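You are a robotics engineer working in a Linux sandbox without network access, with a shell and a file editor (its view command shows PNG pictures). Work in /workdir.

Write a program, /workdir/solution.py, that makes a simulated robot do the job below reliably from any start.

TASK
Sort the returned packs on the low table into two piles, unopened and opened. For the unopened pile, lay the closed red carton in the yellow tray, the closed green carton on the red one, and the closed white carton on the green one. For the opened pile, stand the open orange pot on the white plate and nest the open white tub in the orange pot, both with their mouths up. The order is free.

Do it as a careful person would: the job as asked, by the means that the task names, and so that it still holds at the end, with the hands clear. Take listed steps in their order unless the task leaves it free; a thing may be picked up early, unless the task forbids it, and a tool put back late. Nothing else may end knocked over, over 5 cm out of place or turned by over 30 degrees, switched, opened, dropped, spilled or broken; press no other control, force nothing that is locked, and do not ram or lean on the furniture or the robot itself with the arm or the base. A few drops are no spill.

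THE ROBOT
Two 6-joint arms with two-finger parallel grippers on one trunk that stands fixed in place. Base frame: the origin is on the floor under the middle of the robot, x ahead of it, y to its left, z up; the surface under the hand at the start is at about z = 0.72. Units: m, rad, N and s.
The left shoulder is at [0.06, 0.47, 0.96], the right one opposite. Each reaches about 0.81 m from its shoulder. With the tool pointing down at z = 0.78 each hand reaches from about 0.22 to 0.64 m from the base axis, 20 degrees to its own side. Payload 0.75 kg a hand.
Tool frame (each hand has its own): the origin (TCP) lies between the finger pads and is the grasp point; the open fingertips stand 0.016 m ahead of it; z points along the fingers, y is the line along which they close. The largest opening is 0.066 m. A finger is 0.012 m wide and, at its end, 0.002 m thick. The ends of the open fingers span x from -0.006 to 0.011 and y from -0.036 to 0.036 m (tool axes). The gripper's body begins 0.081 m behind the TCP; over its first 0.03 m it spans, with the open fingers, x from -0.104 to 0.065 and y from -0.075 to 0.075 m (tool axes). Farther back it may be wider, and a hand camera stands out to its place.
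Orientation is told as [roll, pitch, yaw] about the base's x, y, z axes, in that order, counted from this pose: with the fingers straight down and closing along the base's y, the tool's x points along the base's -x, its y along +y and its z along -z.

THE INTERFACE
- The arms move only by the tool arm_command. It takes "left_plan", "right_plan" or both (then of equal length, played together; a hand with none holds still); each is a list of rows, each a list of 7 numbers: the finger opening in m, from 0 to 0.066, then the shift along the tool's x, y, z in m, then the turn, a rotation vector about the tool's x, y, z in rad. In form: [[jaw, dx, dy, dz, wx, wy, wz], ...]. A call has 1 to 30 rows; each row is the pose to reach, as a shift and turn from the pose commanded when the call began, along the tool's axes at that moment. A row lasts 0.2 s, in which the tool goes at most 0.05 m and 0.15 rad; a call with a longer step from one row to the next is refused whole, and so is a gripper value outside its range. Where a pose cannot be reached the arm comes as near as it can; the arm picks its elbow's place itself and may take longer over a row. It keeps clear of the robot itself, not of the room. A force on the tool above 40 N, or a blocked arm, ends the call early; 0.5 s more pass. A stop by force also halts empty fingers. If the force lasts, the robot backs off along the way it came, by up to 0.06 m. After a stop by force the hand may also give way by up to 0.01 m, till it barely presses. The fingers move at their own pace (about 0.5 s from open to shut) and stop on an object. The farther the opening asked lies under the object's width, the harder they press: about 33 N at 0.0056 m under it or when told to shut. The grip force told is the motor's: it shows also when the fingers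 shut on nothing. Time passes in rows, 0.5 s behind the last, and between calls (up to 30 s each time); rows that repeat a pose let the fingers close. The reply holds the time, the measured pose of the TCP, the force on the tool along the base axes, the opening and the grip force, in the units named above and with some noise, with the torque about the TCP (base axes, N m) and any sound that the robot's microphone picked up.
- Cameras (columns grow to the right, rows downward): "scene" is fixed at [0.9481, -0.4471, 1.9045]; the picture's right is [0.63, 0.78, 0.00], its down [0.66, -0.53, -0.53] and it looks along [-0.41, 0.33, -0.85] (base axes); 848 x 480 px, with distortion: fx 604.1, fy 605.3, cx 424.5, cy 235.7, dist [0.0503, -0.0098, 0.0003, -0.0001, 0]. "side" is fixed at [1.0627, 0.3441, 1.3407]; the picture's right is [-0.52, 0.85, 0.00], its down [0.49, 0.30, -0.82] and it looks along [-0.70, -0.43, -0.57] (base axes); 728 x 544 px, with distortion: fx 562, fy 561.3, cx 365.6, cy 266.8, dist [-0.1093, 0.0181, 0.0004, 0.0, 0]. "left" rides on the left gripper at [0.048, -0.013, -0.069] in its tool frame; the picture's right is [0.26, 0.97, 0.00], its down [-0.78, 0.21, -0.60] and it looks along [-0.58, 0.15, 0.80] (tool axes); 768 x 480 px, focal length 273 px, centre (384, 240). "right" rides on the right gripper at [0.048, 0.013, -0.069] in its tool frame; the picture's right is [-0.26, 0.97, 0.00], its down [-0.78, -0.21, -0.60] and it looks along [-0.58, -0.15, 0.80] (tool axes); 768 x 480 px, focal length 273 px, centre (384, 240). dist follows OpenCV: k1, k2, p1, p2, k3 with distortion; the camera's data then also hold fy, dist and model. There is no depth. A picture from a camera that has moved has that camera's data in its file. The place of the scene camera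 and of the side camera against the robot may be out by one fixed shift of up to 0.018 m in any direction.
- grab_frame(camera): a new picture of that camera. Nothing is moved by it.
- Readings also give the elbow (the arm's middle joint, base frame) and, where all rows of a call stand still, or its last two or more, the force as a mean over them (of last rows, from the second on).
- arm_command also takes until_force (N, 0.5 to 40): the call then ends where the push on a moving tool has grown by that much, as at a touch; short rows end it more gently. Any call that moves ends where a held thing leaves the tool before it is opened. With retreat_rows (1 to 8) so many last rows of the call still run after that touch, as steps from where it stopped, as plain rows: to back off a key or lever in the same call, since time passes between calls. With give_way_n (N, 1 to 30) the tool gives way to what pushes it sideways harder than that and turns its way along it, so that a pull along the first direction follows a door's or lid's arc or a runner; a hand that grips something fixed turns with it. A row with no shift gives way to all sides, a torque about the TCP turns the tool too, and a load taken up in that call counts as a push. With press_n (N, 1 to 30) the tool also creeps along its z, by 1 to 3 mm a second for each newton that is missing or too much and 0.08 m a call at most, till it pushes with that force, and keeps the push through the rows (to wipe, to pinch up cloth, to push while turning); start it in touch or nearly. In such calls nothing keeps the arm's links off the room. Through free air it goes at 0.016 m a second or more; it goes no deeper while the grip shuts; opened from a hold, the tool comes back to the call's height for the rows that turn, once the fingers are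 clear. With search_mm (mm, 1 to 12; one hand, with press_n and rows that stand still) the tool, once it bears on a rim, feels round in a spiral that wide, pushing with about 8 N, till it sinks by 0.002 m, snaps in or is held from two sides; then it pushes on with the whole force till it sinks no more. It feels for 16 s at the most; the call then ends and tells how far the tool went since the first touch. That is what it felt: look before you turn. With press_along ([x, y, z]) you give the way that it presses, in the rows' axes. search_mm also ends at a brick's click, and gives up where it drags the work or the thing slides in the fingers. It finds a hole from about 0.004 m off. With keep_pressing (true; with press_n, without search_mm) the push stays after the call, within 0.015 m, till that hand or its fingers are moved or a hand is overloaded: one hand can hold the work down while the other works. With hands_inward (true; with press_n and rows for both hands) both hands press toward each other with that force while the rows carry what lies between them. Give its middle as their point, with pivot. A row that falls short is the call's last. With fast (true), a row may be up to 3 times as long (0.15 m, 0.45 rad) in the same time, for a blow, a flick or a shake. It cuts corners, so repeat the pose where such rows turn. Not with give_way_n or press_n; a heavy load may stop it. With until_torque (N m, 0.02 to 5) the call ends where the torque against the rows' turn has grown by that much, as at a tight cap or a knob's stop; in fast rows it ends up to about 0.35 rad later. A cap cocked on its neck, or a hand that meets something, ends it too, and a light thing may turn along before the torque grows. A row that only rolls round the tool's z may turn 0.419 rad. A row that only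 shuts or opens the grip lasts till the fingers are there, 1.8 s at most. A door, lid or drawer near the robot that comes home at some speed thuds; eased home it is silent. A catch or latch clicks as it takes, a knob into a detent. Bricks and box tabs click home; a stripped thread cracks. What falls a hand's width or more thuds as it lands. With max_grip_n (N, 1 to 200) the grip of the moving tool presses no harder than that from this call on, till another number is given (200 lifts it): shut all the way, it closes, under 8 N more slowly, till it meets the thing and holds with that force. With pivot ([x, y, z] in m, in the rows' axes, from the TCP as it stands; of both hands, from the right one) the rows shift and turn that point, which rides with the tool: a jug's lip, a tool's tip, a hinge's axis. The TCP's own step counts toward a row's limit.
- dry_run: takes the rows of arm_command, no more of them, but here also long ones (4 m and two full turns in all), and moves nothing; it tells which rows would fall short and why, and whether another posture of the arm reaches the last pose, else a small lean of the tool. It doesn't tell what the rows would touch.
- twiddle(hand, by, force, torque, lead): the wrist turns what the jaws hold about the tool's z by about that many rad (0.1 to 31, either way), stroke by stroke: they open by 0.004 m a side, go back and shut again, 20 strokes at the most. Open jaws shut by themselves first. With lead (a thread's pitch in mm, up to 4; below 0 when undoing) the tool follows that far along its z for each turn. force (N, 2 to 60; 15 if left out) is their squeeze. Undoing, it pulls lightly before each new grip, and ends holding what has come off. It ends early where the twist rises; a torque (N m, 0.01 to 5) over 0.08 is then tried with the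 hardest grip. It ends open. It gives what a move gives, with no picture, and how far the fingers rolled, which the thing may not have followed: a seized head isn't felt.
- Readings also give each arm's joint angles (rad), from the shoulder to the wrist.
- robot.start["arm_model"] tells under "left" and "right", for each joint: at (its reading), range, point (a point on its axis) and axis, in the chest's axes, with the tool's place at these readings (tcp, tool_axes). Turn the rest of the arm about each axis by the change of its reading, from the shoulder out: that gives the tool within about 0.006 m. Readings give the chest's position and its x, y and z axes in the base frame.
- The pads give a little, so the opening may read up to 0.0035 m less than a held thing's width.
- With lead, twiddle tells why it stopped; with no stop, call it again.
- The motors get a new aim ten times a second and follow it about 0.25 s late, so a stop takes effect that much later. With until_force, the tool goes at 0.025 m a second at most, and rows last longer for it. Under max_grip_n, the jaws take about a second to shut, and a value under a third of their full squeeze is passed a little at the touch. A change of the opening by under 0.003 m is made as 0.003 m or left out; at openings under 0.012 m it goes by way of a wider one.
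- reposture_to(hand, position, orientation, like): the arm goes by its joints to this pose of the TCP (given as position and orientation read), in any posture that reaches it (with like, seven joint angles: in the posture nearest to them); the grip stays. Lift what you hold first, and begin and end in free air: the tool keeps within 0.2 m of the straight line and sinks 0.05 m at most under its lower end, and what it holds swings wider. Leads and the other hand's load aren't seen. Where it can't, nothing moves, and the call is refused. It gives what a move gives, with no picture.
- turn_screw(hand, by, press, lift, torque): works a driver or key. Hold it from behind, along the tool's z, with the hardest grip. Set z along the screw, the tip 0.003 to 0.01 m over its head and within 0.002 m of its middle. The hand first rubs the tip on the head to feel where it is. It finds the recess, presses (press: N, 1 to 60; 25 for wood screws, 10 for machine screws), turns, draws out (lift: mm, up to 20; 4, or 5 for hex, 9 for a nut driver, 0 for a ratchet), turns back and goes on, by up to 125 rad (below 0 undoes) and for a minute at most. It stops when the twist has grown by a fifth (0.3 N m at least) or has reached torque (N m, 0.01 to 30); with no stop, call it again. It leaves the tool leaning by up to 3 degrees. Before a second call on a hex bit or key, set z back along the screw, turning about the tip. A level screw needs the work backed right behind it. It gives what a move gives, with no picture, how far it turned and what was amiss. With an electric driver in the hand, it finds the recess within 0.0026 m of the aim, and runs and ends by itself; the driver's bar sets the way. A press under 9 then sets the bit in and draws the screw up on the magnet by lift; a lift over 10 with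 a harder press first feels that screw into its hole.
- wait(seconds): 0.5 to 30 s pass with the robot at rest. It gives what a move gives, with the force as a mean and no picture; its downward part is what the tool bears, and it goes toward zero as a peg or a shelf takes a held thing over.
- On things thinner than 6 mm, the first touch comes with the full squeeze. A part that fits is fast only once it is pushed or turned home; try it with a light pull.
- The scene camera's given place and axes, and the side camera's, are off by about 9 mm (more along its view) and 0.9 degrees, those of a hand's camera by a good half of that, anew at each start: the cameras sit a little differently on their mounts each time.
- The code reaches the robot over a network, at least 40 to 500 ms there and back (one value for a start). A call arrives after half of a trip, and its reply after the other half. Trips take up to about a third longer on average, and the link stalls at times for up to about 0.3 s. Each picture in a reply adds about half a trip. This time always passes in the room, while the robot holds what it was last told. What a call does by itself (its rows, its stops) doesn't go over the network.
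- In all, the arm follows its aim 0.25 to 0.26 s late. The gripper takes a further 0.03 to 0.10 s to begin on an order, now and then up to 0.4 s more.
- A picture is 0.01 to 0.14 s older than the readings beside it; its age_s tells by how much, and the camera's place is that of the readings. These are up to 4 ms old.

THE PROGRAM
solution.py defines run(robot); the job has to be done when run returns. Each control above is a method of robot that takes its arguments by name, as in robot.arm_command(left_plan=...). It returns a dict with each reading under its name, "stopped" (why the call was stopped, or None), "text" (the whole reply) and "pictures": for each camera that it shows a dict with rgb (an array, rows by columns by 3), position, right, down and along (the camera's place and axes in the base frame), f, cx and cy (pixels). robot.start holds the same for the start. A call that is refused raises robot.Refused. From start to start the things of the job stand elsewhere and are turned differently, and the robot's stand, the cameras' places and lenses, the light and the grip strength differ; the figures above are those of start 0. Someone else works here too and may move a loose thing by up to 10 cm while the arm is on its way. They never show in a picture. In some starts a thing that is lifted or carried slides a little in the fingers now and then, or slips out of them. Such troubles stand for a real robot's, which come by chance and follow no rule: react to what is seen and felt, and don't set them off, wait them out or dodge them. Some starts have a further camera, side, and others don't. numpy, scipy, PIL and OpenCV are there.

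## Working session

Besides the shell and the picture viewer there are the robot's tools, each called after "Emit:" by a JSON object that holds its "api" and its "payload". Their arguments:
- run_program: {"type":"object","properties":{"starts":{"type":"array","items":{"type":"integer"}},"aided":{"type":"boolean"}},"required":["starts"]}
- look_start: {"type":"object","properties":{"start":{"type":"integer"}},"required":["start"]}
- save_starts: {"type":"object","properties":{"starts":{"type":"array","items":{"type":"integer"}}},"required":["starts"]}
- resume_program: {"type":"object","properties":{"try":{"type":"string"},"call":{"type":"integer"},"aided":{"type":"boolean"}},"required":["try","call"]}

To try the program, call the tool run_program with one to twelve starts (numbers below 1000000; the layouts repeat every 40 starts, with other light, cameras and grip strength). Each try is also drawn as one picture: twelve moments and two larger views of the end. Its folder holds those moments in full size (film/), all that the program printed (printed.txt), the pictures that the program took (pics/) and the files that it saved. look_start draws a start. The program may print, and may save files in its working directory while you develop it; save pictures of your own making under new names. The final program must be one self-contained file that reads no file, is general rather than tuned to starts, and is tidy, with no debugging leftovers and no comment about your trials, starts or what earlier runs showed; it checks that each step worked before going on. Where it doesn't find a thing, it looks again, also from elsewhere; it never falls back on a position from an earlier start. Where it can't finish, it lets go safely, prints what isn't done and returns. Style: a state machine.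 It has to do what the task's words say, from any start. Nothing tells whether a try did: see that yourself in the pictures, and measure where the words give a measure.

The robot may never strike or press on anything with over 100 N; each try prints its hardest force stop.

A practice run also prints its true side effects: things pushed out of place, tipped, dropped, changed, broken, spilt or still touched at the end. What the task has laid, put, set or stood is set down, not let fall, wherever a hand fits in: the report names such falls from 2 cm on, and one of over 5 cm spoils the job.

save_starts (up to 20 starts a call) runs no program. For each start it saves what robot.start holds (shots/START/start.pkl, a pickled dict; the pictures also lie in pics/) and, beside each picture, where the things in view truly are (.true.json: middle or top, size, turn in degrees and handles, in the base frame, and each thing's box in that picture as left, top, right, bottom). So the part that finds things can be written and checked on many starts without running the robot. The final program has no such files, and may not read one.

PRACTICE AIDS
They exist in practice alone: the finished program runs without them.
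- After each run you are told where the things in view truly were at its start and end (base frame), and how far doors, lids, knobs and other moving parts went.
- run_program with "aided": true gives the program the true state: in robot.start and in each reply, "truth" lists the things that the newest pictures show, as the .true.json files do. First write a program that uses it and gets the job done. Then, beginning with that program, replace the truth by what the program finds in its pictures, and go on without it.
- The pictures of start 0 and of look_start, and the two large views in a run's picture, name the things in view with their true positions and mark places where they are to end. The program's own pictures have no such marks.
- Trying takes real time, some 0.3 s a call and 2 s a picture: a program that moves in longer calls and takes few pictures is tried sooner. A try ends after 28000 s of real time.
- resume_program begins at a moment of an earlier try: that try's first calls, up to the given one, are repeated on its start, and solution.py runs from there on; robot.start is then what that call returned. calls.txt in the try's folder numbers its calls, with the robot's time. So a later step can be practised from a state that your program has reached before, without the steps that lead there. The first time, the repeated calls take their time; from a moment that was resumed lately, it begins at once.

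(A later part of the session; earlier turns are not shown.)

```bash
cd /workdir/dev; cat parts/8_job.py parts/9_debug.py; cat build.sh
```

```text
# ---------------------------------------------------------------------------------------------
# The job
# ---------------------------------------------------------------------------------------------

SQUEEZE = {"red": 24, "green": 24, "white": 24, "pot": 30, "tub": 30}
MOST_TROUBLES = 24
MOST_MOVES = 24


class State(Enum):
    SURVEY = auto()
    REVIEW = auto()
    SEARCH = auto()
    CHOOSE = auto()
    APPROACH = auto()
    GRASP = auto()
    LIFT = auto()
    CARRY = auto()
    ALIGN = auto()
    SET_DOWN = auto()
    RELEASE = auto()
    RECOVER = auto()
    FINISH = auto()
    DONE = auto()


class Job:
    """The state machine.  Each state is the method of its name, and returns the next state."""

    def __init__(self, robot):
        self.robot = robot
        self.arms = {hand: Arm(robot, hand) for hand in HANDS}
        self.room = Map(robot, self.arms)
        self.planner = Planner(self.room)
        self.move = self.arm = self.offset = self.way_out = None
        self.troubles = self.moves = self.searches = 0

    def run(self):
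        state = State.SURVEY
        while state is not State.DONE:
            try:
                state = getattr(self, state.name.lower())()
            except (Trouble, self.robot.Refused) as trouble:
                print(f"{state.name}: {trouble}")
                self.troubles += 1
                state = State.RECOVER if self.troubles < MOST_TROUBLES else State.FINISH

    # --- Looking -----------------------------------------------------------------------------

    def survey(self):
        """Raise the hands, find where their cameras sit, and find the things and the drill."""
        for arm in self.arms.values():
            wide = arm.picture()
            arm.follow(lifted(arm.pose, max(0.02, 1.12 - arm.pose[2, 3])), 0.03)
            arm.set_jaw(0.03)
            arm.mount = calibrate_mount([(wide, JAW_OPEN), (arm.picture(), arm.gap)], arm.mount)
            arm.set_jaw(JAW_OPEN)
        first, *other_fixed = self.room.cameras
        for camera in (first, *HANDS, *other_fixed):
            self.room.scan(camera, afresh=camera != first)
        self.room.find_drill(list(self.room.views.values()))
        return State.REVIEW

    def review(self):
        """With both arms out of the way, check the whole table."""
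        for arm in self.arms.values():
            self.rest(arm)
        self.room.review()
        self.room.find_drill(list(self.room.views.values()))
        return State.SEARCH if self.room.missing() and self.searches < 4 else State.CHOOSE

    def search(self):
        """Look for what is missing from several places over the table."""
        self.searches += 1
        lost = [self.room.lost[name].pose[:2, 3] for name in self.room.missing() if name in self.room.lost]
        for x, y in [place - [0.1, 0.0] for place in lost] + [(0.42, 0.0), (0.32, 0.2), (0.32, -0.2), (0.5, 0.25), (0.5, -0.25)]:
            arm = self.arms["left" if y > 0 else "right"]
            poses = np.array([make_pose((np.clip(x, 0.27, 0.55), y, z), TOOL_DOWN) for z in (0.92, 0.98, 1.04, 1.1)])
            poses = poses[(arm.strain(poses) < 1) & (self.planner.clearance(arm, poses, JAW_OPEN) > 0.04)]
            if len(poses) and self.room.missing():
                self.rest(self.other(arm))
                self.travel(arm, poses[0])
                self.room.review()
        return State.REVIEW

    def confirm(self, name):
        """Look at a thing with the working hand's camera and, if need be, with the others.

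        Returns the support that the working hand's camera gave it.
        """
        reports = []
        for camera in (self.arm.hand, *self.room.cameras, self.other(self.arm).hand):
            reports.append(self.room.look(camera).get(name, (0.0, 0.0)))
            if verdict(reports):
                break
        if verdict(reports) is False:
            self.room.lose(name)
            raise Trouble(f"the {LABELS[name]} isn't where it was")
        return reports[0][0]

    # --- Deciding ----------------------------------------------------------------------------

    def is_done(self, name, base):
        if not self.room.rests_on(name, base):
            return False
        thing, under = self.room.things[name], self.room.things[base]
        if thing.leans or thing.turns_to_upright:
            return False
        if base == "tray":
            return under.shape.outside(apply(inverse(under.pose) @ thing.pose, thing.shape.foot)).max() < 0
        return apart(thing.pose, under.pose) < (0.022 if base == "plate" else 0.014)

    def left_to_do(self):
        """For each pile, the pairs of thing and base from the first that isn't in place."""
        return [list(itertools.dropwhile(lambda pair: self.is_done(*pair), zip(pile[1:], pile))) for pile in PILES]

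    def choose(self):
        """Pick the next move: the pile of the opened packs first, unless the other is much easier."""
        options = []
        for steps in self.left_to_do():
            if steps and set(steps[0]) <= set(self.room.things) and not (options and options[0].price < 3):
                options = sorted(options + self.planner.options(*steps[0]), key=lambda move: move.price)
        self.move = next(filter(self.planner.routable, options[:10]), None)
        self.moves += 1
        if self.move is None or self.moves > MOST_MOVES:
            return State.FINISH
        self.arm = self.move.take.arm
        return State.APPROACH

    # --- Taking a thing ----------------------------------------------------------------------

    def grasp_pose(self, back=0.0):
        take = self.move.take
        return backed(self.room.things[take.name].stand @ take.stance, back, take.slant)

    def aim_at_grasp(self, back, within):
        """Look and correct until the tool stands where it should, back metres before the grasp."""
        take = self.move.take
        for _ in range(4):
            if self.confirm(take.name) < 0.25 and back:
                if self.room.regain(self.arm.hand).get(take.name, (0.0, 0.0))[0] < 0.25:
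                    raise Trouble(f"the hand's camera doesn't see the {LABELS[take.name]}")
            off = difference(self.grasp_pose(back), self.arm.pose)
            spare = (take.jaw - thickness(self.room.things[take.name].shape)) / 2 - 0.001
            between = back == HOVER or abs(off[:3] @ self.arm.pose[:3, 1]) < spare
            if between and np.linalg.norm(off[:3]) < within and np.linalg.norm(off[3:]) < 12 * within:
                return
            if np.linalg.norm(off[:3]) > 0.025 or np.linalg.norm(off[3:]) > 0.3:
                break
            self.arm.settle(self.grasp_pose(back), min(within, spare) / 2)
        raise Trouble(f"the hand didn't line up with the {LABELS[take.name]}")

    def approach(self):
        take = self.move.take
        self.arm.set_jaw(take.jaw)
        self.travel(self.arm, self.grasp_pose(HOVER), look=True)
        self.way_out = self.arm.pose
        self.aim_at_grasp(HOVER, 0.008)
        self.arm.settle(self.grasp_pose(0.04), 0.003)
        self.aim_at_grasp(0.04, 0.004)
        return State.GRASP

    def grasp(self):
        take, arm = self.move.take, self.arm
        pose = self.grasp_pose()
        if arm.feel_to(pose, unit(difference(pose, self.grasp_pose(HOVER))[:3])) > 0.005:
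            raise Trouble(f"the fingers met something before the {LABELS[take.name]}")
        self.aim_at_grasp(0.0, 0.003)
        arm.set_jaw(0.0, SQUEEZE[take.name])
        self.room.take(take.name, arm)
        self.room.held.pose = inverse(take.grip) @ take.stance @ self.room.held.pose
        if not self.fingers_hold():
            raise Trouble(f"the fingers missed the {LABELS[take.name]}")
        return State.LIFT

    def fingers_hold(self):
        shape = self.room.held.shape
        return 0.0015 < self.arm.gap < 0.012 if shape.is_round else -0.006 < self.arm.gap - shape.width < 0.009

    def check_hold(self):
        """Make sure that the thing is in the fingers, and measure how it sits there."""
        if not self.fingers_hold():
            raise Trouble(f"the {LABELS[self.room.held.name]} has slipped out")
        self.room.refit_held()

    def lift(self):
        """Raise the thing a little.  If it has slid to the fingertips, put it back to take it anew."""
        room, self.way_out = self.room, None
        stood = room.carried.stand
        self.arm.rise_to(lifted(self.arm.pose, LIFT), 0.012)
        self.check_hold()
        if apply(inverse(room.held.pose), GRIP_POINT)[2] < room.held.shape.height:
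            return State.CARRY
        self.move.base, self.offset, self.way_out = None, stood, self.arm.pose
        return State.SET_DOWN

    # --- Setting it down ---------------------------------------------------------------------

    def place_pose(self, height=0.0):
        """The tool's pose that puts the held thing so high over its seat."""
        base = levelled(self.room.things[self.move.base].pose) if self.move.base else np.eye(4)
        return lifted(base @ self.offset @ inverse(self.room.held.pose), height)

    def carry(self):
        move, room = self.move, self.room
        if room.headroom(room.carried) > 0.006:
            self.arm.rise_to(lifted(self.arm.pose, room.headroom(room.carried)), 0.012)
        if move.base in room.things:
            self.confirm(move.base)
        if move.base:
            move.seat = self.planner.seat_for_held(move.base) if move.base in room.things else None
        if move.seat is None:
            self.planner.setbacks[move.take.key] += 1
            move.base, move.seat = None, self.planner.seat_for_held(None)
            if move.seat is None:
                return State.FINISH
        self.offset = inverse(levelled(room.things[move.base].pose)) @ move.seat if move.base else move.seat
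        self.travel(self.arm, self.place_pose(DROP_IN[move.base]), look=True)
        return State.ALIGN

    def align(self):
        """Bring the held thing right over its seat, as the hand's camera and the others see it."""
        base = self.move.base
        for _ in range(4):
            self.check_hold()
            if base:
                self.confirm(base)
            above = self.place_pose(DROP_IN[base])
            off = difference(above, self.arm.pose)
            if np.linalg.norm(off[:2]) < 0.005 and -0.015 < off[2] < 0.01 and np.linalg.norm(off[3:]) < 0.05:
                self.way_out = self.arm.pose
                return State.SET_DOWN
            if np.linalg.norm(off[:2]) > 0.03:
                break
            self.arm.follow(lifted(above, np.clip(-off[2], -0.004, 0.008)))
        raise Trouble(f"the {LABELS[self.room.held.name]} didn't line up with its place")

    def set_down(self):
        """Lower the thing until it bears, and make sure that it is its seat that it bears on."""
        room = self.room
        short = self.arm.feel_to(self.place_pose(-0.003), DOWN, 0.004)
        if short > 0.006 or not self.fingers_hold():
            self.check_hold()
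            short = self.arm.pose[2, 3] - self.place_pose()[2, 3]
        if short > 0.010:
            raise Trouble(f"the {LABELS[room.held.name]} met something {short:.3f} m over its place")
        return State.RELEASE

    def release(self):
        arm, room = self.arm, self.room
        name = room.held.name
        arm.set_jaw(release_gap(room.held.shape), arm.squeeze)
        room.let_go()
        self.way_out = self.planner.way_out(arm, name)
        arm.settle(line(arm.pose, self.way_out, 8)[0], 0.004)
        arm.follow(self.way_out)
        self.way_out = None
        arm.set_jaw(JAW_OPEN)
        self.confirm(name)
        return State.REVIEW

    # --- When things go wrong, and the end ---------------------------------------------------

    def recover(self):
        """Get clear of what was touched; go on with a thing that is still held, or look afresh."""
        arm, room = self.arm, self.room
        if self.move:
            self.planner.setbacks[self.move.take.key] += 0.5
        if room.held and not self.fingers_hold():
            name, jaw = room.held.name, self.move.take.jaw
            room.let_go()
            room.lose(name)
            arm.set_jaw(jaw)
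            if self.way_out is None:
                self.way_out = self.planner.way_out(arm, name)
        way_out, self.way_out = self.way_out, None
        if way_out is not None:
            arm.follow(way_out)
        if not room.held:
            return State.REVIEW
        room.review()
        return State.CARRY

    def finish(self):
        """Put down what is held, clear the hands, and tell what isn't done."""
        steps = [self.put_down] * bool(self.room.held) + [lambda arm=arm: self.rest(arm) for arm in self.arms.values()]
        for step in steps:
            try:
                step()
            except (Trouble, self.robot.Refused) as trouble:
                print(f"FINISH: {trouble}")
        undone = [f"{LABELS[name]} on the {LABELS[base]}" for steps in self.left_to_do() for name, base in steps]
        print("Not done: " + "; ".join(undone) if undone else "Both piles stand.")
        return State.DONE

    def put_down(self):
        """Lower the held thing where it is until it bears on something, and let go."""
        arm, held = self.arm, self.room.held
        arm.feel_to(lifted(arm.pose, TABLE_Z - 0.003 - self.room.carried.bottom), DOWN)
        arm.set_jaw(release_gap(held.shape))
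        self.room.let_go()
        arm.follow(self.planner.way_out(arm, held.name))

    # --- Getting about -----------------------------------------------------------------------

    def other(self, arm):
        return next(each for each in self.arms.values() if each is not arm)

    def rest(self, arm):
        pose = self.planner.resting_pose(arm)
        if np.linalg.norm(difference(pose, arm.pose)[:3]) > 0.05:
            self.travel(arm, pose)
        if arm.jaw < JAW_OPEN:
            arm.set_jaw(JAW_OPEN)

    def travel(self, arm, goal, look=False):
        """Take a free way to a pose; with look, stop before the last stretch to see where the hand is."""
        load = load_balls(self.room.held) if self.room.holder is arm else None
        way = self.planner.route(arm, arm.pose, goal, arm.gap, load)
        if way is None:
            raise Trouble(f"the {arm.hand} arm has no free way")
        pace = 0.03 if load is None else 0.02
        for pose in way:
            left = np.linalg.norm(pose[:3, 3] - arm.pose[:3, 3])
            if look and pose is way[-1]:
                if left > 0.11:
                    arm.rise_to(nudged(pose, difference(arm.pose, pose) * 0.09 / left), pace)
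                self.room.look(arm.hand)
            arm.rise_to(pose, pace)


def run(robot):
    Job(robot).run()


# ======================= debug hooks =======================
import os, time, pickle, traceback
np.set_printoptions(precision=1, suppress=True, linewidth=200)
_N = {'staples box': 'red', 'panel pins box': 'green', 'bandage box': 'white', 'screw pot': 'pot', 'screw tub': 'tub', 'side plate': 'plate', 'tees tray': 'tray', 'screw gun': 'gun'}
_D = dict(n=0, calls=0, truth={}, clock=0, t0=time.time(), moves=[], raw=[])
def _log(*a):
    with open('log.txt', 'a') as f: print(f"[{_D['calls']:3d} {_D['clock']:.0f}s]", *a, file=f)
def _md(d): return np.r_[d[:3] * 1e3, np.degrees(d[3:])]
class _Robot:
    def __init__(s, r): s.r, s.start, s.Refused = r, r.start, r.Refused
    def __getattr__(s, k):
        def call(**kw):
            rep = getattr(s.r, k)(**kw); _D['calls'] += 1; _D['clock'] = rep.get('clock', _D['clock']); _D['last'] = rep
            if k == 'grab_frame':
                _D['truth'] = {_N[t['name']]: t for t in rep.get('truth', []) if t['name'] in _N and 'centre' in t}
            if rep.get('stopped') or 'heard' in rep.get('text', '') or 'sound' in rep.get('text', ''): _log('REPLY', [l for l in rep['text'].split('\n') if 'ft_force' in l or 'heard' in l or 'sound' in l or '_position' in l])
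            return rep
        return call
def _wrap(cls, name, after):
    old = getattr(cls, name)
    def new(self, *a, **k):
        r = old(self, *a, **k); after(self, r, *a, **k); return r
    setattr(cls, name, new)
def _after_match(m, seen, camera, view, starts=()):
    _D['n'] += 1; things = m.placed(); out = []
    for t in things:
        if t.name not in seen: continue
        s = f"{t.name[:3]}{'*' if m.held and m.held.name == t.name else ''} {seen[t.name][0]:.2f}/{seen[t.name][1]:.1f}"
        tr = _D['truth'].get(t.name)
        if tr and 'centre' in tr: s += str(((apply(t.pose, [0, 0, t.shape.height / 2]) - tr['centre']) * 1e3).round().astype(int)).replace(' ', ',').replace(',,', ',').replace('[,', '[')
        out.append(s)
    _log(f"  #{_D['n']} {camera}:", ' '.join(out))
    im = (255 * (view.rgb[:, :, ::-1] / 255) ** 0.8).astype(np.uint8).copy()
    for t in things:
        o = outline_of(view, t, things + m.drill)
        for u, kd in zip(o.pixels, o.kinds): cv2.circle(im, tuple((u * 16).astype(int)), 20, [(255, 0, 255), (255, 255, 0), (255, 0, 0)][kd], -1, cv2.LINE_AA, 4)
    cv2.putText(im, f"#{_D['n']} {_D.get('state')} {camera}", (5, 20), 0, 0.7, (0, 255, 255), 2)
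    cv2.imwrite(f"dbg_{_D['n']:03d}.jpg", im, [1, 80])
_wrap(Map, 'match', _after_match)
def _after_send(arm, r, aims):
    _D['moves'].append((_D['calls'], _D.get('state'), arm.hand, len(aims), arm.aim.copy(), arm.reading.copy(), arm.pose, arm.gap, _D['last'].get(arm.hand + '_ft_force'), _D['last'].get(arm.hand + '_finger_force')))
_wrap(Arm, 'send', _after_send)
_wrap(Arm, 'settle', lambda arm, r, *a, **k: _log('  settle off %.1f' % (1e3 * np.linalg.norm(difference(a[0], arm.pose)[:3]))))
_wrap(Arm, 'rise_to', lambda arm, r, pose, *a, **k: _log('  via', pose[:3, 3] * 1e3, 'off', _md(difference(arm.pose, pose))[:3]) if _D['job'].room.held else 0)
_wrap(Arm, 'feel_to', lambda arm, r, pose, *a, **k: _log(f'  feel short {r * 1e3:.1f} left', _md(difference(pose, arm.pose))))
_wrap(Arm, 'set_jaw', lambda arm, r, jaw, *a: _log(f'  jaw {jaw:.3f} gap {arm.gap:.4f}'))
_wrap(Map, 'refit_held', lambda m, r: _log(f'  held {r:.2f} gap {m.holder.gap:.4f} vs plan', _md(difference(inverse(m.held.pose), _D['job'].move.take.grip)), 'tilt %.1f' % np.degrees(tilt_of(m.holder.pose @ m.held.pose))))
_wrap(Map, 'find_drill', lambda m, r, v: _log('  drill', None if m.drill_pose is None else (m.drill_pose[:2, 3] * 1e3, round(np.degrees(yaw_of(m.drill_pose))))))
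_wrap(Map, 'lose', lambda m, r, n: _log('  LOSE', n))
_search = search
def search(views, thing, others, z, area=WORKSPACE, lean=0.01, tumbled=False):
    t = time.time(); r = _search(views, thing, others, z, area, lean, tumbled)
    if len(views) > 1: _log(f'  find {thing.name} z{z:.3f} tumbled {tumbled} {time.time() - t:.0f}s', r and f'{r[0]:.2f} {r[1].middle[:3, 3] * 1e3} h{r[1].shape.height} tilt {np.degrees(tilt_of(r[1].pose)):.0f}')
    return r
_find_again = Map.find_again
def _fa(m, name, views):
    pk = lambda t: (t.name, t.pose, t.axes, t.shape.height, t.middle)
    pickle.dump((name, [dict(vars(v), layers={}, rgb=v.rgb.astype(np.uint8)) for v in views], [pk(t) for t in m.placed()], m.drill_pose, pk(m.lost[name]), _D['truth'].get(name)), open(f"lost_{_D['calls']}_{name}.pkl", 'wb'))
    _find_again(m, name, views)
Map.find_again = _fa
_wrap(Map, 'put', lambda m, r, t, d: t.name in CARTONS and (t.leans or t.turns_to_upright) and _log('  PUT', t.name, 'top', t.middle[:3, 2], 'turns', t.turns_to_upright))
def _state(name):
    old = getattr(Job, name)
    def new(self):
        _D['state'] = name; _D['job'] = self
        _log(name.upper(), f"(real {time.time() - _D['t0']:.0f})", *([] if not self.arm else ['err', _md(difference(self.arm.pose, self.arm.reading))]))
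        try: r = old(self)
        except Exception as e:
            _log('TROUBLE', repr(e)); raise
        if name == 'choose' and self.move:
            k = self.move.take
            _log(f"  MOVE {k.name}->{self.move.base} {k.arm.hand} lean {np.degrees(np.arccos(-k.grip[2, 2])):.0f} skew {np.degrees(np.linalg.norm(difference(k.stance, k.grip)[3:]) + abs(k.grip[2, 1]) * (k.name not in 'pot tub')):.0f} at", apply(k.grip, GRIP_POINT) * 1e3, f"turns {self.room.things[k.name].turns_to_upright} votes {self.room.votes.get(k.name, 0):.2f} jaw {k.jaw:.3f} slant {k.slant} price {k.price:.1f}/{self.move.price:.1f}")
        return r
    setattr(Job, name, new)
for _s in State:
    if _s is not State.DONE: _state(_s.name.lower())
def run(robot):
    try: Job(_Robot(robot)).run()
    except Exception:
        _log(traceback.format_exc()); print(traceback.format_exc()[-600:])
    T = _D['job'].room.things
    _log('END', *[f"{n}/{b} {apply(inverse(T[b].pose), T[n].pose[:3, 3]) * 1e3}" for p in PILES for n, b in zip(p[1:], p) if n in T and b in T])
    pickle.dump(_D['moves'], open('moves.pkl', 'wb'))
#!/bin/sh
# build.sh [debug]
cd /workdir/dev; cat parts/[0-8]*.py > sol.py; cp sol.py ../solution.py
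[ "$1" = debug ] && cat parts/9*.py >> ../solution.py; true
```

```bash
cd /workdir/dev; cat t6.py t21.py t8.py common.py ed.py; ls ../runs | tr '\n' ' '
```

```text
# survey replay on run-004 logs
from dbg import *
import time
class Fake:
    def __init__(s,st): s.start=st
    def grab_frame(s,camera): return {'pictures':s.start['pictures']}
def err(m,P): return ' '.join(f"{n[:2]}{(t.pose[:2,3]-P[n].pose[:2,3])*1e3}" for n,t in m.things.items())
for s in eval(sys.argv[1]):
    st,th=load(s); P=tposes(th); rb=Fake(st); arms={h:Arm(rb,h) for h in HANDS}; m=Map(rb,arms); t=time.time(); views=[]
    for h in HANDS: arms[h].mount=calibrate_mount([(st['pictures'][h],.066)],arms[h].mount)
    out=''
    for i,c in enumerate(['scene']+list(HANDS)):
        v,seen=m.scan(c,afresh=i>0); views.append(v); out+=' '+c[0]+':'+','.join(f'{a:.1f}' for a,b in seen.values() if b>.3)
    E=np.array([t.pose[:2,3]-P[n].pose[:2,3] for n,t in m.things.items()])*1e3
    views[0].carrier=m.cameras['scene']; d=find_drill(views)
    print(s,len(m.things),out,'mean',E.mean(0),'rel',abs(E-E.mean(0)).max().round(1),'drill',None if d is None else np.r_[(d[:2,3]-th['gun']['xy'])*1e3-E.mean(0),(np.degrees(yaw_of(d))-th['gun']['yaw']+180)%360-180].round(),round(time.time()-t))
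# rectified faces of the cartons
from t8 import *
V=pickle.load(open('views.pkl','rb'))
def views_of(s):
    st,th=load(s); return {c:View(st['pictures'][c],car,mo,JAW_OPEN if c in HANDS else None) for (k,c,car,mo,*_) in V if k==s},tposes(th)
if __name__=='__main__':
  rows=[]
  for s in (0,1,2,3):
    vs,P=views_of(s)
    for n in ('red','green','white'):
        row=[]
        for c,v in vs.items():
            t=P[n]; L,W,H=t.shape.length,t.shape.width,t.shape.height
            eye=apply(inverse(t.pose),v.pose[:3,3]); sg=np.sign(eye[1])
            u,w=np.meshgrid(np.linspace(.045,-.045,180)*sg,np.linspace(.03,-.03,120)+H/2)
            im=sample(v.rgb,v.project(apply(t.pose,np.stack([u,0*u+sg*W/2,w],-1)))).astype(np.uint8)[:,:,::-1].copy()
            cv2.putText(im,c[:2]+('+' if sg>0 else '-'),(2,12),0,.45,(0,255,255),1); row.append(im)
        rows.append(np.hstack(row+[row[0]*0]*(4-len(row))))
  cv2.imwrite('/tmp/m.png',np.hstack([np.vstack(rows[:6]),np.vstack(rows[6:])]))
# offline planner test on true layouts
from dbg import *
import time
class Fake:
    def __init__(s,st): s.start=st
    def grab_frame(s,camera): return {'pictures':s.start['pictures']}
def setup(s,rng=None):
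    st,th=load(s); P=tposes(th); rb=Fake(st); arms={h:Arm(rb,h) for h in HANDS}; m=Map(rb,arms)
    for t in P.values(): m.put(t,LOOSE)
    m.drill=drill_parts(upright(*th['gun']['xy'],.72,np.radians(th['gun']['yaw'])))
    for h in HANDS: arms[h].reading=make_pose((.29,SIDE[h]*.44,1.12),turn([0,0,-SIDE[h]*.7])@TOOL_DOWN)
    return m,Planner(m)
def sim(m,pl):
    out=''
    for pile in PILES:
        for base,name in zip(pile,pile[1:]):
            for k in range(3):
                t=time.time(); mv=pl.options(name,base); x=None
                for c in mv[:10]:
                    if pl.routable(c): x=c; break
                    out+='!'
                if x is None: out+=f' {name}:FAIL({len(mv)})'; return out
                k=x.take; th=m.things[k.name]
                lean=np.degrees(np.arccos(-k.grip[2,2])); roll=0 if th.shape.is_round else np.degrees(abs(k.grip[2,1])); off=0 if th.shape.is_round else abs(apply(k.grip,GRIP_POINT)[0])*1e3
                out+=f" {k.name[:3]}{'' if x.base else '>T'}:{k.arm.hand[0]}{lean:.0f}"+(f'r{roll:.0f}' if roll>1 else '')+(f'o{off:.0f}' if off>1 else '')+('s' if k.slant else '')+f"/{x.price:.1f}"+(f'({time.time()-t:.0f}s)' if time.time()-t>9 else '')
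                tool=levelled(th.pose)@k.stance; pl.disregarded=k.name; a=lifted(tool,LIFT)
                w=pl.route(k.arm,a,lifted(x.seat@k.grip,DROP_IN[x.base]),thickness(th.shape),load_balls(th.at(inverse(k.grip)))); pl.disregarded=None
                if 0: out+='['+' '.join('%.0f@%.0f'%(apart(p,q)*100,((q@inverse(k.grip))[2,3]-.72)*100) for p,q in zip([a]+w,w))+']'
                m.put(th.at(x.seat),SET_DOWN)
                if x.base: break
    return out
if __name__=='__main__':
    for s in eval(sys.argv[1]):
        print(s,sim(*setup(s)),flush=True)
import json,pickle,glob,os,sys
import numpy as np
NAMES={'staples box':'red','panel pins box':'green','bandage box':'white','screw pot':'pot','screw tub':'tub','side plate':'plate','tees tray':'tray','screw gun':'gun','battery pack':'bat'}
def load(s):
    st=pickle.load(open(f'/workdir/shots/{s}/start.pkl','rb'))
    th={}
    for f in glob.glob(f'/workdir/shots/{s}/pics/*.true.json'):
        for t in json.load(open(f))['things']:
            n=NAMES.get(t['name'],t['name'])
            if 'top' in t and n in th: continue
            th[n]=dict(t,xy=np.array(t.get('centre',t.get('top'))[:2]))
    return st,th
def sub(p,a,b,n=1):
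    p='/workdir/dev/'+p; s=open(p).read(); assert s.count(a)>=1,(p,a); open(p,'w').write(s.replace(a,b,n))
def between(p,a,b,new):
    p='/workdir/dev/'+p; s=open(p).read(); i=s.index(a); j=s.index(b,i); open(p,'w').write(s[:i]+new+s[j:])
003_start0 004_start1 004_start24 004_start65 004_start7 004_start9 005_start31 006_start0 006_start17 006_start31 006_start8 007_start10 007_start15 007_start2 007_start22 007_start29 007_start3 007_start30 007_start5 008_start1 008_start29 008_start4 008_start6 008_start7 008_start9 009_start11 009_start12 009_start13 009_start14 009_start16 009_start18 009_start19 009_start20 009_start21 009_start23 009_start24 009_start25 010_start11 010_start26 010_start27 010_start28 010_start32 010_start33 010_start34 010_start35 010_start36 010_start37 010_start38 010_start39 011_start120 011_start122 011_start123 011_start124 011_start125 011_start135 011_start137 011_start139 011_start148 011_start149 011_start150 011_start152 
```

```bash
cd /workdir/dev; export OMP_NUM_THREADS=1 OPENBLAS_NUM_THREADS=1; sed -i 's/v,seen=m.scan(c,afresh=i>0); views.append(v)/seen=m.scan(c,afresh=i>0); views.append(m.views[c])/' t6.py; ./build.sh; (timeout 560 python t6.py "range(0,20)" > /tmp/a.txt 2>&1 &) ; timeout 560 python t6.py "range(20,40)" > /tmp/b.txt 2>&1; sleep 8; cut -c1-200 /tmp/a.txt /tmp/b.txt
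```

```text
0 7  s:0.9,0.9,0.9,0.9,1.0,0.9 l:0.8,0.9,0.8,0.9 r:0.9,0.7,0.7,1.0,0.9 mean [ 2.9 -2. ] rel 3.0 drill [ 1. -1. -1.] 7
1 7  s:0.8,0.9,0.9,0.9,1.0,0.9,1.0 l:0.7,0.9,0.8,0.9,0.9 r:0.9,0.9,1.0,1.0 mean [0.1 1. ] rel 2.4 drill [-5.  0.  2.] 7
2 7  s:0.8,0.9,0.8,0.8,1.0,0.9,0.9 l:0.7,0.8,0.9,1.0,0.8 r:0.9,0.9,0.8,1.0,0.9 mean [-6.9 -9.8] rel 0.9 drill [ 1.  1. -2.] 6
3 7  s:0.8,0.9,0.8,0.8,1.0,0.9,0.9 l:0.7,0.9,0.9,0.8,0.7,0.9 r:0.8,0.9,1.0,0.9,0.9 mean [-0.9 -1.1] rel 2.9 drill [-0.  2. -1.] 7
4 7  s:0.8,0.8,0.8,0.8,1.0,0.7,0.9 l:0.8,0.9,0.8,0.8,0.9,0.9 r:0.9,0.8,0.9,0.9,0.9 mean [ 2.4 -3.5] rel 3.4 drill [ 4.  1. -1.] 7
5 7  s:0.8,0.8,0.9,0.8,1.0,0.9,0.9 l:0.8,0.9,0.9,0.8,0.9,0.9 r:0.7,0.9,0.9,0.8,1.0,0.9 mean [-1.7  0.5] rel 2.4 drill [-1. -2. -0.] 7
6 7  s:0.8,0.9,0.8,0.8,1.0,0.9,0.9 l:0.9,0.9,0.7,1.0,0.9 r:0.8,0.8,0.8,1.0,0.9,0.9 mean [-7.1 -4.3] rel 4.0 drill [3. 2. 2.] 8
7 7  s:0.8,0.8,0.9,0.9,1.0,0.9,0.9 l:0.8,0.9,0.8,0.9 r:0.9,0.9,0.9,0.8,0.9,0.9 mean [ 0.8 -2.2] rel 1.7 drill [-6. -3.  1.] 7
8 7  s:0.9,0.8,0.8,0.9,1.0,0.9,0.8 l:0.9,0.9,0.9,0.8,0.9,0.9 r:0.8,0.9,0.9,1.0,0.9 mean [-0.5 -1.9] rel 1.4 drill [ 1.  1. -2.] 6
9 7  s:0.8,0.8,0.9,0.8,1.0,0.9,0.9 l:0.8,0.8,0.8,0.9 r:0.8,0.9,0.9,0.8,1.0,0.9,0.9 mean [-1.4  2.3] rel 1.9 drill [ 1. -3.  2.] 7
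10 7  s:0.8,0.9,0.9,0.8,1.0,0.9,0.9 l:0.7,0.9,0.9,0.8,0.9 r:0.9,0.8,1.0,1.0 mean [1.2 3.5] rel 2.0 drill [ 0.  1. -1.] 6
11 7  s:0.8,0.8,0.9,0.9,1.0,0.9,0.9 l:0.8,0.9,1.0,0.9 r:0.5,0.8,0.8,0.8,1.0,0.9 mean [-1.9 -0.6] rel 4.6 drill [ 9. -1. -1.] 6
12 7  s:0.8,0.8,0.8,0.9,1.0,0.9 l:0.7,0.8,0.8,0.8,1.0,0.8 r:0.8,0.8,0.8,1.0,0.8 mean [-4.5 -0.7] rel 5.4 drill [ 8.  7. -1.] 7
13 7  s:0.7,0.9,0.8,0.9,1.0,0.9,0.9 l:0.7,0.9,0.9,0.9,1.0,0.9 r:0.8,0.9,1.0,1.0,0.9 mean [ 2.4 -0. ] rel 1.8 drill [-2. -1.  1.] 6
14 7  s:0.8,0.9,0.9,0.9,1.0,0.9,1.0 l:0.8,0.9,0.9,0.9,0.8,1.0 r:0.9,0.8,0.8,1.0,0.9,0.8 mean [-1.3  6.6] rel 1.1 drill [-1.  1. -0.] 6
15 7  s:0.9,0.8,0.8,0.8,1.0,0.9,0.9 l:0.8,0.9,0.9,0.9,0.9,0.9 r:0.9,0.8,0.9,1.0,0.9 mean [ 2.2 -3. ] rel 2.3 drill [ 2.  4. -1.] 7
16 7  s:0.9,0.9,0.9,0.9,1.0,0.9,0.9 l:0.9,0.9,0.8,0.8,0.9 r:0.9,0.8,0.9,1.0,1.0,0.9 mean [-1.7 -3. ] rel 2.1 drill [-4. -2.  2.] 6
17 7  s:0.8,0.9,0.8,0.9,1.0,0.9,0.9 l:0.9,0.9,0.9,0.9,0.9,0.9 r:1.0,0.9,0.8,1.0,0.7 mean [-4.   0.5] rel 1.8 drill [-1. -1. -1.] 5
18 7  s:0.8,0.9,0.9,0.8,1.0,0.9,0.9 l:0.8,0.9,0.9,0.8,0.9 r:0.8,0.8,0.8,1.0,0.9,0.9 mean [ 0.5 -0.1] rel 5.2 drill [-9. -2.  1.] 6
19 7  s:0.7,0.8,0.8,0.9,1.0,0.9,1.0 l:0.8,0.9,0.8,0.9,0.8,0.9 r:0.7,0.9,0.8,0.8,1.0,0.9,0.9 mean [ 0.  -2.5] rel 1.3 drill [ 0.  1. -1.] 6
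20 7  s:0.8,0.9,0.9,0.8,1.0,0.9,0.9 l:0.8,0.8,1.0,0.9,0.5 r:0.9,1.0,0.8,0.8,0.9 mean [-1.  -2.8] rel 2.3 drill [-3. -2. -0.] 7
21 7  s:0.8,0.8,0.7,0.9,1.0,0.9,0.9 l:0.8,0.9,0.8,0.9 r:0.9,0.9,0.7,1.0,1.0,0.8 mean [1.5 2.6] rel 2.0 drill [-4.  1.  1.] 7
22 7  s:0.9,0.9,0.9,0.9,1.0,0.9,0.9 l:0.8,0.9,0.8,0.8,0.9,0.9 r:0.9,0.8,0.8,1.0,1.0 mean [2.4 2.5] rel 1.5 drill [-1.  0.  0.] 7
23 7  s:0.8,0.9,0.9,0.9,1.0,0.9,0.9 l:0.9,0.8,0.9,1.0,0.9 r:0.9,0.7,1.0,1.0,0.8 mean [2.  1.6] rel 5.7 drill [ 3.  4. -1.] 6
24 7  s:0.8,0.8,0.9,0.8,1.0,0.9,0.9 l:0.8,1.0,0.9,0.9 r:0.4,0.8,0.8,0.7,1.0,0.9,0.9 mean [-3.6  1.6] rel 2.5 drill [-0. -6.  1.] 7
25 7  s:0.9,0.9,0.9,0.8,1.0,0.9,0.9 l:0.9,0.9,0.9,0.8,1.0 r:0.9,0.8,1.0,1.0 mean [-1.1  1.7] rel 2.0 drill [-4.  1.  2.] 6
26 7  s:0.8,0.8,0.8,0.8,1.0,0.9,0.9 l:0.8,0.9,0.9,0.9,0.9 r:0.7,0.9,0.8,0.9,1.0,1.0 mean [2.  2.2] rel 1.8 drill [ 0.  3. -2.] 6
27 7  s:0.8,0.8,0.9,0.8,1.0,0.8,0.9 l:0.9,0.9,1.0,0.8,0.8,1.0 r:0.8,0.8,0.8,1.0,0.9,0.9 mean [-1.5 -2.6] rel 1.4 drill [-4. -5.  0.] 7
28 7  s:0.8,0.8,0.9,0.9,1.0,0.9,0.9 l:0.9,0.9,0.8,0.9,0.9,0.9 r:0.4,0.9,0.7,0.7,1.0,0.9,0.9 mean [-0.5  5.3] rel 6.1 drill [-6. -5.  1.] 7
29 7  s:0.8,0.9,0.8,0.9,1.0,0.9,0.9 l:0.8,0.7,0.8,0.8,0.9,0.9 r:0.8,0.9,0.9,1.0,1.0,0.9 mean [0.8 0.9] rel 1.5 drill [-0.  1. -2.] 6
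30 7  s:0.8,0.8,0.9,0.8,1.0,0.9,0.9 l:0.8,0.9,0.9,0.9 r:0.9,1.0,0.9,0.8 mean [-1.1 -1.8] rel 2.1 drill [-2. -2.  0.] 6
31 7  s:0.9,0.8,0.8,0.9,1.0,0.9,0.9 l:0.8,0.8,0.8,0.8,0.9,0.9 r:0.8,0.8,1.0,1.0,0.9 mean [ 1.5 -2. ] rel 2.8 drill [ 0. -1.  0.] 7
32 7  s:0.8,0.9,0.8,0.9,1.0,0.9,0.8 l:0.8,0.8,0.9,0.8,0.8 r:0.9,0.8,1.0,1.0,0.9 mean [1.9 2.4] rel 4.2 drill [ 0.  1. -0.] 6
33 7  s:0.8,0.8,0.8,0.8,1.0,0.9,0.9 l:0.8,0.9,0.9,0.9,0.9 r:0.8,0.8,0.8,1.0,0.9 mean [-4.4 -6.9] rel 2.7 drill [ 2.  1. -0.] 6
34 7  s:0.9,0.8,0.9,0.9,0.9,0.8,0.9 l:0.8,0.8,0.8,0.9,0.9,0.9 r:0.8,1.0,0.9,0.9 mean [-1.8 -0.4] rel 2.2 drill [ 1.  4. -1.] 5
35 7  s:0.9,0.9,0.9,0.8,1.0,0.9,0.9 l:0.8,0.9,0.9,0.8,0.9,0.9 r:0.8,0.7,1.0,1.0,0.9 mean [0.  1.3] rel 2.0 drill [-1.  1. -1.] 6
36 7  s:0.8,0.9,0.8,0.9,1.0,0.9,1.0 l:0.8,0.8,0.9,0.8,0.9,0.9 r:0.8,0.9,0.8,1.0,0.9,0.9 mean [-0.2 -1.3] rel 3.1 drill [ 3.  3. -2.] 6
37 7  s:0.8,0.8,0.8,0.8,1.0,0.9,0.9 l:0.9,0.9,0.9,0.9 r:0.8,0.7,0.8,1.0,1.0,0.8 mean [-0.5  5.8] rel 2.3 drill [ 4. -0. -1.] 5
38 7  s:0.8,0.9,0.9,0.9,1.0,0.9,0.9 l:0.8,1.0,0.8 r:1.0,0.9,0.9,0.9,0.8,0.8 mean [-4.5 -3.2] rel 2.6 drill [-3. -2. -1.] 5
39 7  s:0.8,0.9,0.9,0.8,1.0,0.9,0.9 l:0.8,0.9,0.8,0.8,0.8,0.9 r:0.8,0.9,0.8,0.9,0.9 mean [ 0.5 -2.1] rel 3.9 drill [-2.  1. -1.] 6
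```

```bash
cd /workdir/dev; ./build.sh debug; cat lg.py al.py
```

```text
# lg.py RUNPREFIX [full] : compact view of logs
import sys,glob,re
for d in sorted(glob.glob('/workdir/runs/'+sys.argv[1]+'*')):
    print('==',d.split('/')[-1]); L=open(d+'/log.txt').read().split('\n'); line=''
    for l in L:
        m=re.match(r'\[ *(\d+) (\d+)s\] +(.*)',l)
        if not m: 
            if l.strip(): print(l[:200])
            continue
        n,t,b=m.groups()
        if b.startswith('MOVE'): print(line); line=f'[{n}] '+re.sub(r' +',' ',b.split(' jaw')[0])[5:]+' p'+b.split('price ')[1]+' |'
        elif b.startswith('TROUBLE'): line+=f' !![{n}]'+b[16:75]
        elif b.startswith('LOSE'): line+=f' {b}'
        elif b.startswith('find') and int(n)>20: line+=' '+re.sub(r'array| +',' ',b)[:60]
        elif b.startswith('held'):
            v=[float(x) for x in re.search(r'\[(.*)\]',b).group(1).split()]; line+=f" h{b[5:9]}({v[0]:.0f},{v[1]:.0f},{v[2]:.0f};{max(map(abs,v[3:])):.0f})"
        elif b.startswith('feel'): line+=' f'+b.split()[2]
        elif b.startswith('jaw 0.000'): line+=' g'+b.split()[3][3:]
        elif b.startswith('REPLY'): line+=' REPLY'
    print(line)
# al.py RUNPREFIX names : relative error (held - base, vs truth) at SET_DOWN
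import sys,glob,re,numpy as np
for d in sorted(glob.glob('/workdir/runs/'+sys.argv[1]+'*')):
    E={};S={};out=''
    for l in open(d+'/log.txt'):
        if 'MOVE' in l: name,base=re.search(r'MOVE (\w+)->(\w+)',l).groups(); name,base=name[:3],base[:3]; lean=re.search(r'lean (\d+)',l).group(1)
        if '#' in l:
            cam=re.search(r'#\d+ (\w+)',l).group(1)
            for n,sup,v in re.findall(r'(\w\w\w)\*? ([\d.]+)/[\d.]+(?:\[([^\]]*)\])?',l):
                if v: E[n]=np.array([int(x) for x in v.split(',') if x])
                S[n,cam[0]]=sup
        if 'SET_DOWN (' in l and base!='Non' and name in sys.argv[2]:
            out+=f" {name}/{lean}:{E[name]-E.get(base,0*E[name])}".replace('[ ','[')+(f"s{S.get((name,'s'))}" if name in 'pot tub' else '')
    print(d.split('/')[-1],re.sub(' +',' ',out))
```

Emit:
{"api": "run_program", "payload": {"starts": [122,125,135,29,34], "aided": true}}

```text
start 122: the program ran to its end; ended at 421 s after 332 calls; force stops 1, the hardest at 40 N; side effects: none; picture: runs/012_start122/film.png
truly, at the start (base frame, m): staples box middle [0.498, -0.189, 0.735], turned -13.0 degrees; tees tray top [0.35, -0.195, 0.723], turned -4.0 degrees; panel pins box middle [0.615, 0.058, 0.74], turned -46.0 degrees; bandage box middle [0.5, 0.006, 0.75], turned -72.0 degrees; screw pot middle [0.498, 0.121, 0.75], turned -177.0 degrees; side plate top [0.279, 0.18, 0.726], turned -168.0 degrees; screw tub middle [0.53, 0.24, 0.755], turned -11.0 degrees; tees tray middle [0.35, -0.195, 0.742], turned -4.0 degrees; side plate middle [0.279, 0.18, 0.73], turned -168.0 degrees; screw gun direction switch middle [0.593, -0.331, 0.894], slid to 0.0 (shut 0.0, open 0.012); screw gun middle [0.601, -0.35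, 0.877], turned -85.0 degrees; screw gun trigger middle [0.601, -0.35, 0.883], slid to -0.0 (shut 0.0, open 0.006); battery pack middle [0.6, -0.34, 0.749], turned -85.0 degrees
truly, at the end (base frame, m): staples box middle [0.346, -0.2, 0.739], turned 176.0 degrees; tees tray top [0.35, -0.195, 0.723], turned -4.0 degrees; panel pins box middle [0.347, -0.199, 0.774], turned -51.0 degrees; bandage box middle [0.348, -0.199, 0.824], turned -66.0 degrees; screw pot middle [0.278, 0.177, 0.756], turned -118.0 degrees; screw tub middle [0.278, 0.175, 0.765], turned -43.0 degrees; screw gun direction switch middle [0.593, -0.331, 0.894], slid to 0.0 (shut 0.0, open 0.012); screw gun chuck middle [0.613, -0.487, 0.93], turned to 0.0 degrees (shut 0.0, open 360.0); screw gun middle [0.601, -0.35, 0.877], turned -85.0 degrees; screw gun trigger middle [0.601, -0.35, 0.883], slid to -0.0 (shut 0.0, open 0.006); tees tray middle [0.35, -0.195, 0.742], turned -4.0 degrees
truly, parts that move: screw gun direction switch slides from 0 (shut) to 12 (open) mm: 0 at the start, 0 to 0 on the way, 0 at the end; screw gun trigger slides from 0 (shut) to 6 (open) mm: -0 at the start, -0 to -0 on the way, -0 at the end; screw gun chuck turns from 0 (shut) to 360 (open) degrees: 0 at the start, 0 to 0 on the way, 0 at the end
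Both piles stand.

start 125: the program ran to its end; ended at 704 s after 472 calls; force stops 0; side effects: none; picture: runs/012_start125/film.png
truly, at the start (base frame, m): staples box middle [0.339, 0.143, 0.735], turned -48.0 degrees; tees tray top [0.603, 0.02, 0.723], turned 4.0 degrees; panel pins box middle [0.311, -0.01, 0.74], turned -37.0 degrees; bandage box middle [0.456, 0.005, 0.75], turned -58.0 degrees; screw pot middle [0.312, -0.132, 0.75], turned 86.0 degrees; side plate top [0.644, -0.255, 0.726], turned -10.0 degrees; screw tub middle [0.437, -0.21, 0.755], turned 59.0 degrees; screw pot top [0.312, -0.132, 0.724], turned 86.0 degrees; screw gun middle [0.349, 0.3, 0.877], turned 95.0 degrees; screw gun direction switch middle [0.357, 0.28, 0.894], slid to 0.0 (shut 0.0, open 0.012); screw gun trigger middle [0.349, 0.3, 0.883], slid to -0.0 (shut 0.0, open 0.006); battery pack middle [0.35, 0.29, 0.749], turned 95.0 degrees; screw gun chuck middle [0.337, 0.437, 0.93], turned to 0.0 degrees (shut 0.0, open 360.0); side plate middle [0.644, -0.255, 0.73], turned -10.0 degrees
truly, at the end (base frame, m): staples box middle [0.601, -0.014, 0.739], turned -133.0 degrees; tees tray top [0.602, 0.02, 0.723], turned 4.0 degrees; panel pins box middle [0.599, -0.014, 0.774], turned -133.0 degrees; bandage box middle [0.598, -0.015, 0.824], turned -134.0 degrees; screw pot middle [0.646, -0.258, 0.756], turned 121.0 degrees; side plate top [0.644, -0.255, 0.726], turned -10.0 degrees; screw tub middle [0.647, -0.257, 0.765], turned -10.0 degrees; screw gun direction switch middle [0.357, 0.28, 0.894], slid to 0.0 (shut 0.0, open 0.012); screw gun middle [0.349, 0.3, 0.877], turned 95.0 degrees; screw gun trigger middle [0.349,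 0.3, 0.883], slid to -0.0 (shut 0.0, open 0.006); battery pack middle [0.35, 0.29, 0.749], turned 95.0 degrees
truly, parts that move: screw gun direction switch slides from 0 (shut) to 12 (open) mm: 0 at the start, 0 to 0 on the way, 0 at the end; screw gun trigger slides from 0 (shut) to 6 (open) mm: -0 at the start, -0 to -0 on the way, -0 at the end; screw gun chuck turns from 0 (shut) to 360 (open) degrees: 0 at the start, 0 to 0 on the way, 0 at the end
Both piles stand.

start 135: the program ran to its end; ended at 859 s after 404 calls; force stops 0; side effects: none; picture: runs/012_start135/film.png
truly, at the start (base frame, m): staples box middle [0.378, 0.071, 0.735], turned 89.0 degrees; tees tray top [0.625, 0.033, 0.723], turned -82.0 degrees; panel pins box middle [0.388, -0.033, 0.74], turned -171.0 degrees; bandage box middle [0.556, 0.172, 0.75], turned -113.0 degrees; screw pot middle [0.352, -0.145, 0.75], turned 59.0 degrees; side plate top [0.663, -0.182, 0.726], turned -103.0 degrees; screw tub middle [0.322, -0.289, 0.755], turned -65.0 degrees; screw pot top [0.352, -0.145, 0.724], turned 59.0 degrees; screw gun middle [0.349, 0.3, 0.877], turned 95.0 degrees; screw gun direction switch middle [0.357, 0.28, 0.894], slid to 0.0 (shut 0.0, open 0.012); screw gun chuck middle [0.337, 0.437, 0.93], turned to 0.0 degrees (shut 0.0, open 360.0); battery pack middle [0.35, 0.29, 0.749], turned 95.0 degrees
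truly, at the end (base frame, m): staples box middle [0.589, 0.02, 0.739], turned 33.0 degrees; tees tray top [0.625, 0.033, 0.723], turned -82.0 degrees; panel pins box middle [0.456, -0.138, 0.74], turned 150.0 degrees; bandage box middle [0.556, 0.172, 0.75], turned -113.0 degrees; screw pot middle [0.66, -0.18, 0.756], turned -29.0 degrees; screw tub middle [0.66, -0.181, 0.765], turned 143.0 degrees; screw gun direction switch middle [0.357, 0.28, 0.894], slid to 0.0 (shut 0.0, open 0.012); screw gun middle [0.349, 0.3, 0.877], turned 95.0 degrees; battery pack middle [0.35, 0.29, 0.749], turned 95.0 degrees
truly, parts that move: screw gun direction switch slides from 0 (shut) to 12 (open) mm: 0 at the start, 0 to 0 on the way, 0 at the end; screw gun chuck turns from 0 (shut) to 360 (open) degrees: 0 at the start, 0 to 0 on the way, 0 at the end
CARRY: the right arm has no free way
CARRY: the right arm has no free way
CARRY: the right arm has no free way
CARRY: the right arm has no free way
CARRY: the right arm has no free way
CARRY: the right arm has no free way
CARRY: the right arm has no free way
CARRY: the right arm has no free way
CARRY: the right arm has no free way
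CARRY: the right arm has no free way
CARRY: the right arm has no free way
CARRY: the right arm has no free way
CARRY: the right arm has no free way
CARRY: the right arm has no free way
CARRY: the right arm has no free way
CARRY: the right arm has no free way
CARRY: the right arm has no free way
CARRY: the right arm has no free way
CARRY: the right arm has no free way
CARRY: the right arm has no free way
CARRY: the right arm has no free way
CARRY: the right arm has no free way
CARRY: the right arm has no free way
CARRY: the right arm has no free way
Not done: green carton on the red carton; white carton on the green carton

start 29: the program ran to its end; ended at 716 s after 449 calls; force stops 0; side effects: none; picture: runs/012_start29/film.png
truly, at the start (base frame, m): staples box middle [0.399, 0.179, 0.735], turned 7.0 degrees; tees tray top [0.676, 0.128, 0.723], turned -51.0 degrees; panel pins box middle [0.386, 0.094, 0.74], turned 122.0 degrees; bandage box middle [0.472, 0.073, 0.75], turned -83.0 degrees; screw pot middle [0.405, -0.129, 0.75], turned 116.0 degrees; side plate top [0.659, -0.196, 0.726], turned 21.0 degrees; screw tub middle [0.303, -0.284, 0.755], turned -94.0 degrees; screw pot top [0.405, -0.129, 0.724], turned 116.0 degrees; screw gun middle [0.349, 0.3, 0.877], turned 95.0 degrees; screw gun direction switch middle [0.357, 0.281, 0.894], slid to 0.0 (shut 0.0, open 0.012); screw gun trigger middle [0.349, 0.3, 0.883], slid to -0.0 (shut 0.0, open 0.006); screw gun chuck middle [0.337, 0.437, 0.93], turned to 0.0 degrees (shut 0.0, open 360.0); battery pack middle [0.35, 0.29, 0.749], turned 95.0 degrees; side plate middle [0.659, -0.196, 0.73], turned 21.0 degrees
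truly, at the end (base frame, m): staples box middle [0.636, 0.103, 0.739], turned 137.0 degrees; tees tray top [0.676, 0.128, 0.723], turned -51.0 degrees; panel pins box middle [0.633, 0.102, 0.774], turned 150.0 degrees; bandage box middle [0.629, 0.101, 0.824], turned -28.0 degrees; screw pot middle [0.656, -0.189, 0.756], turned 0.0 degrees; side plate top [0.659, -0.196, 0.726], turned 21.0 degrees; screw tub middle [0.657, -0.19, 0.765], turned 114.0 degrees; screw pot top [0.656, -0.189, 0.73], turned 0.0 degrees; screw gun chuck middle [0.337, 0.437, 0.93], turned to 0.0 degrees (shut 0.0, open 360.0); screw gun direction switch middle [0.357, 0.281, 0.894], slid to 0.0 (shut 0.0, open 0.012); screw gun trigger middle [0.349, 0.3, 0.883], slid to -0.0 (shut 0.0, open 0.006); screw gun middle [0.349, 0.3, 0.877], turned 95.0 degrees; battery pack middle [0.35, 0.29, 0.749], turned 95.0 degrees
truly, parts that move: screw gun direction switch slides from 0 (shut) to 12 (open) mm: 0 at the start, 0 to 0 on the way, 0 at the end; screw gun trigger slides from 0 (shut) to 6 (open) mm: -0 at the start, -0 to -0 on the way, -0 at the end; screw gun chuck turns from 0 (shut) to 360 (open) degrees: 0 at the start, 0 to 0 on the way, 0 at the end
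APPROACH: the orange pot isn't where it was
Both piles stand.

start 34: the program ran to its end; ended at 547 s after 356 calls; force stops 1, the hardest at 40 N; side effects: tee tray tipped; tee tray on the floor; tee tray was pushed out of place; picture: runs/012_start34/film.png
truly, at the start (base frame, m): staples box middle [0.396, 0.214, 0.735], turned 176.0 degrees; tees tray top [0.671, 0.116, 0.723], turned -13.0 degrees; panel pins box middle [0.319, 0.02, 0.74], turned -166.0 degrees; bandage box middle [0.478, 0.036, 0.75], turned -11.0 degrees; screw pot middle [0.44, -0.06, 0.75], turned -90.0 degrees; side plate top [0.632, -0.117, 0.726], turned -3.0 degrees; screw tub middle [0.404, -0.183, 0.755], turned -34.0 degrees; screw pot top [0.44, -0.06, 0.724], turned -90.0 degrees; screw gun middle [0.349, 0.4, 0.877], turned 95.0 degrees; screw gun direction switch middle [0.357, 0.38, 0.894], slid to 0.0 (shut 0.0, open 0.012); screw gun trigger middle [0.349, 0.4, 0.883], slid to -0.0 (shut 0.0, open 0.006); battery pack middle [0.35, 0.39, 0.749], turned 95.0 degrees; side plate middle [0.632, -0.117, 0.73], turned -3.0 degrees; screw gun chuck middle [0.337, 0.537, 0.93], turned to 0.0 degrees (shut 0.0, open 360.0); tees tray middle [0.671, 0.116, 0.742], turned -13.0 degrees
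truly, at the end (base frame, m): staples box middle [0.621, 0.102, 0.735], turned -30.0 degrees; tees tray top [1.738, -0.279, 0.041], turned -82.0 degrees; panel pins box middle [0.319, 0.02, 0.74], turned -166.0 degrees; bandage box middle [0.478, 0.036, 0.75], turned -11.0 degrees; screw pot middle [0.634, -0.113, 0.756], turned -66.0 degrees; screw tub middle [0.634, -0.113, 0.765], turned -111.0 degrees; screw gun direction switch middle [0.357, 0.38, 0.894], slid to 0.0 (shut 0.0, open 0.012); screw gun middle [0.349, 0.4, 0.877], turned 95.0 degrees; screw gun trigger middle [0.349, 0.4, 0.883], slid to -0.0 (shut 0.0, open 0.006); screw gun chuck middle [0.337, 0.537, 0.93], turned to 0.0 degrees (shut 0.0, open 360.0); battery pack middle [0.35, 0.39, 0.749], turned 95.0 degrees
truly, parts that move: screw gun direction switch slides from 0 (shut) to 12 (open) mm: 0 at the start, 0 to 0 on the way, 0 at the end; screw gun trigger slides from 0 (shut) to 6 (open) mm: -0 at the start, -0 to -0 on the way, -0 at the end; screw gun chuck turns from 0 (shut) to 360 (open) degrees: 0 at the start, 0 to 0 on the way, 0 at the end
ALIGN: the yellow tray isn't where it was
Not done: red carton on the yellow tray; green carton on the red carton; white carton on the green carton
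```

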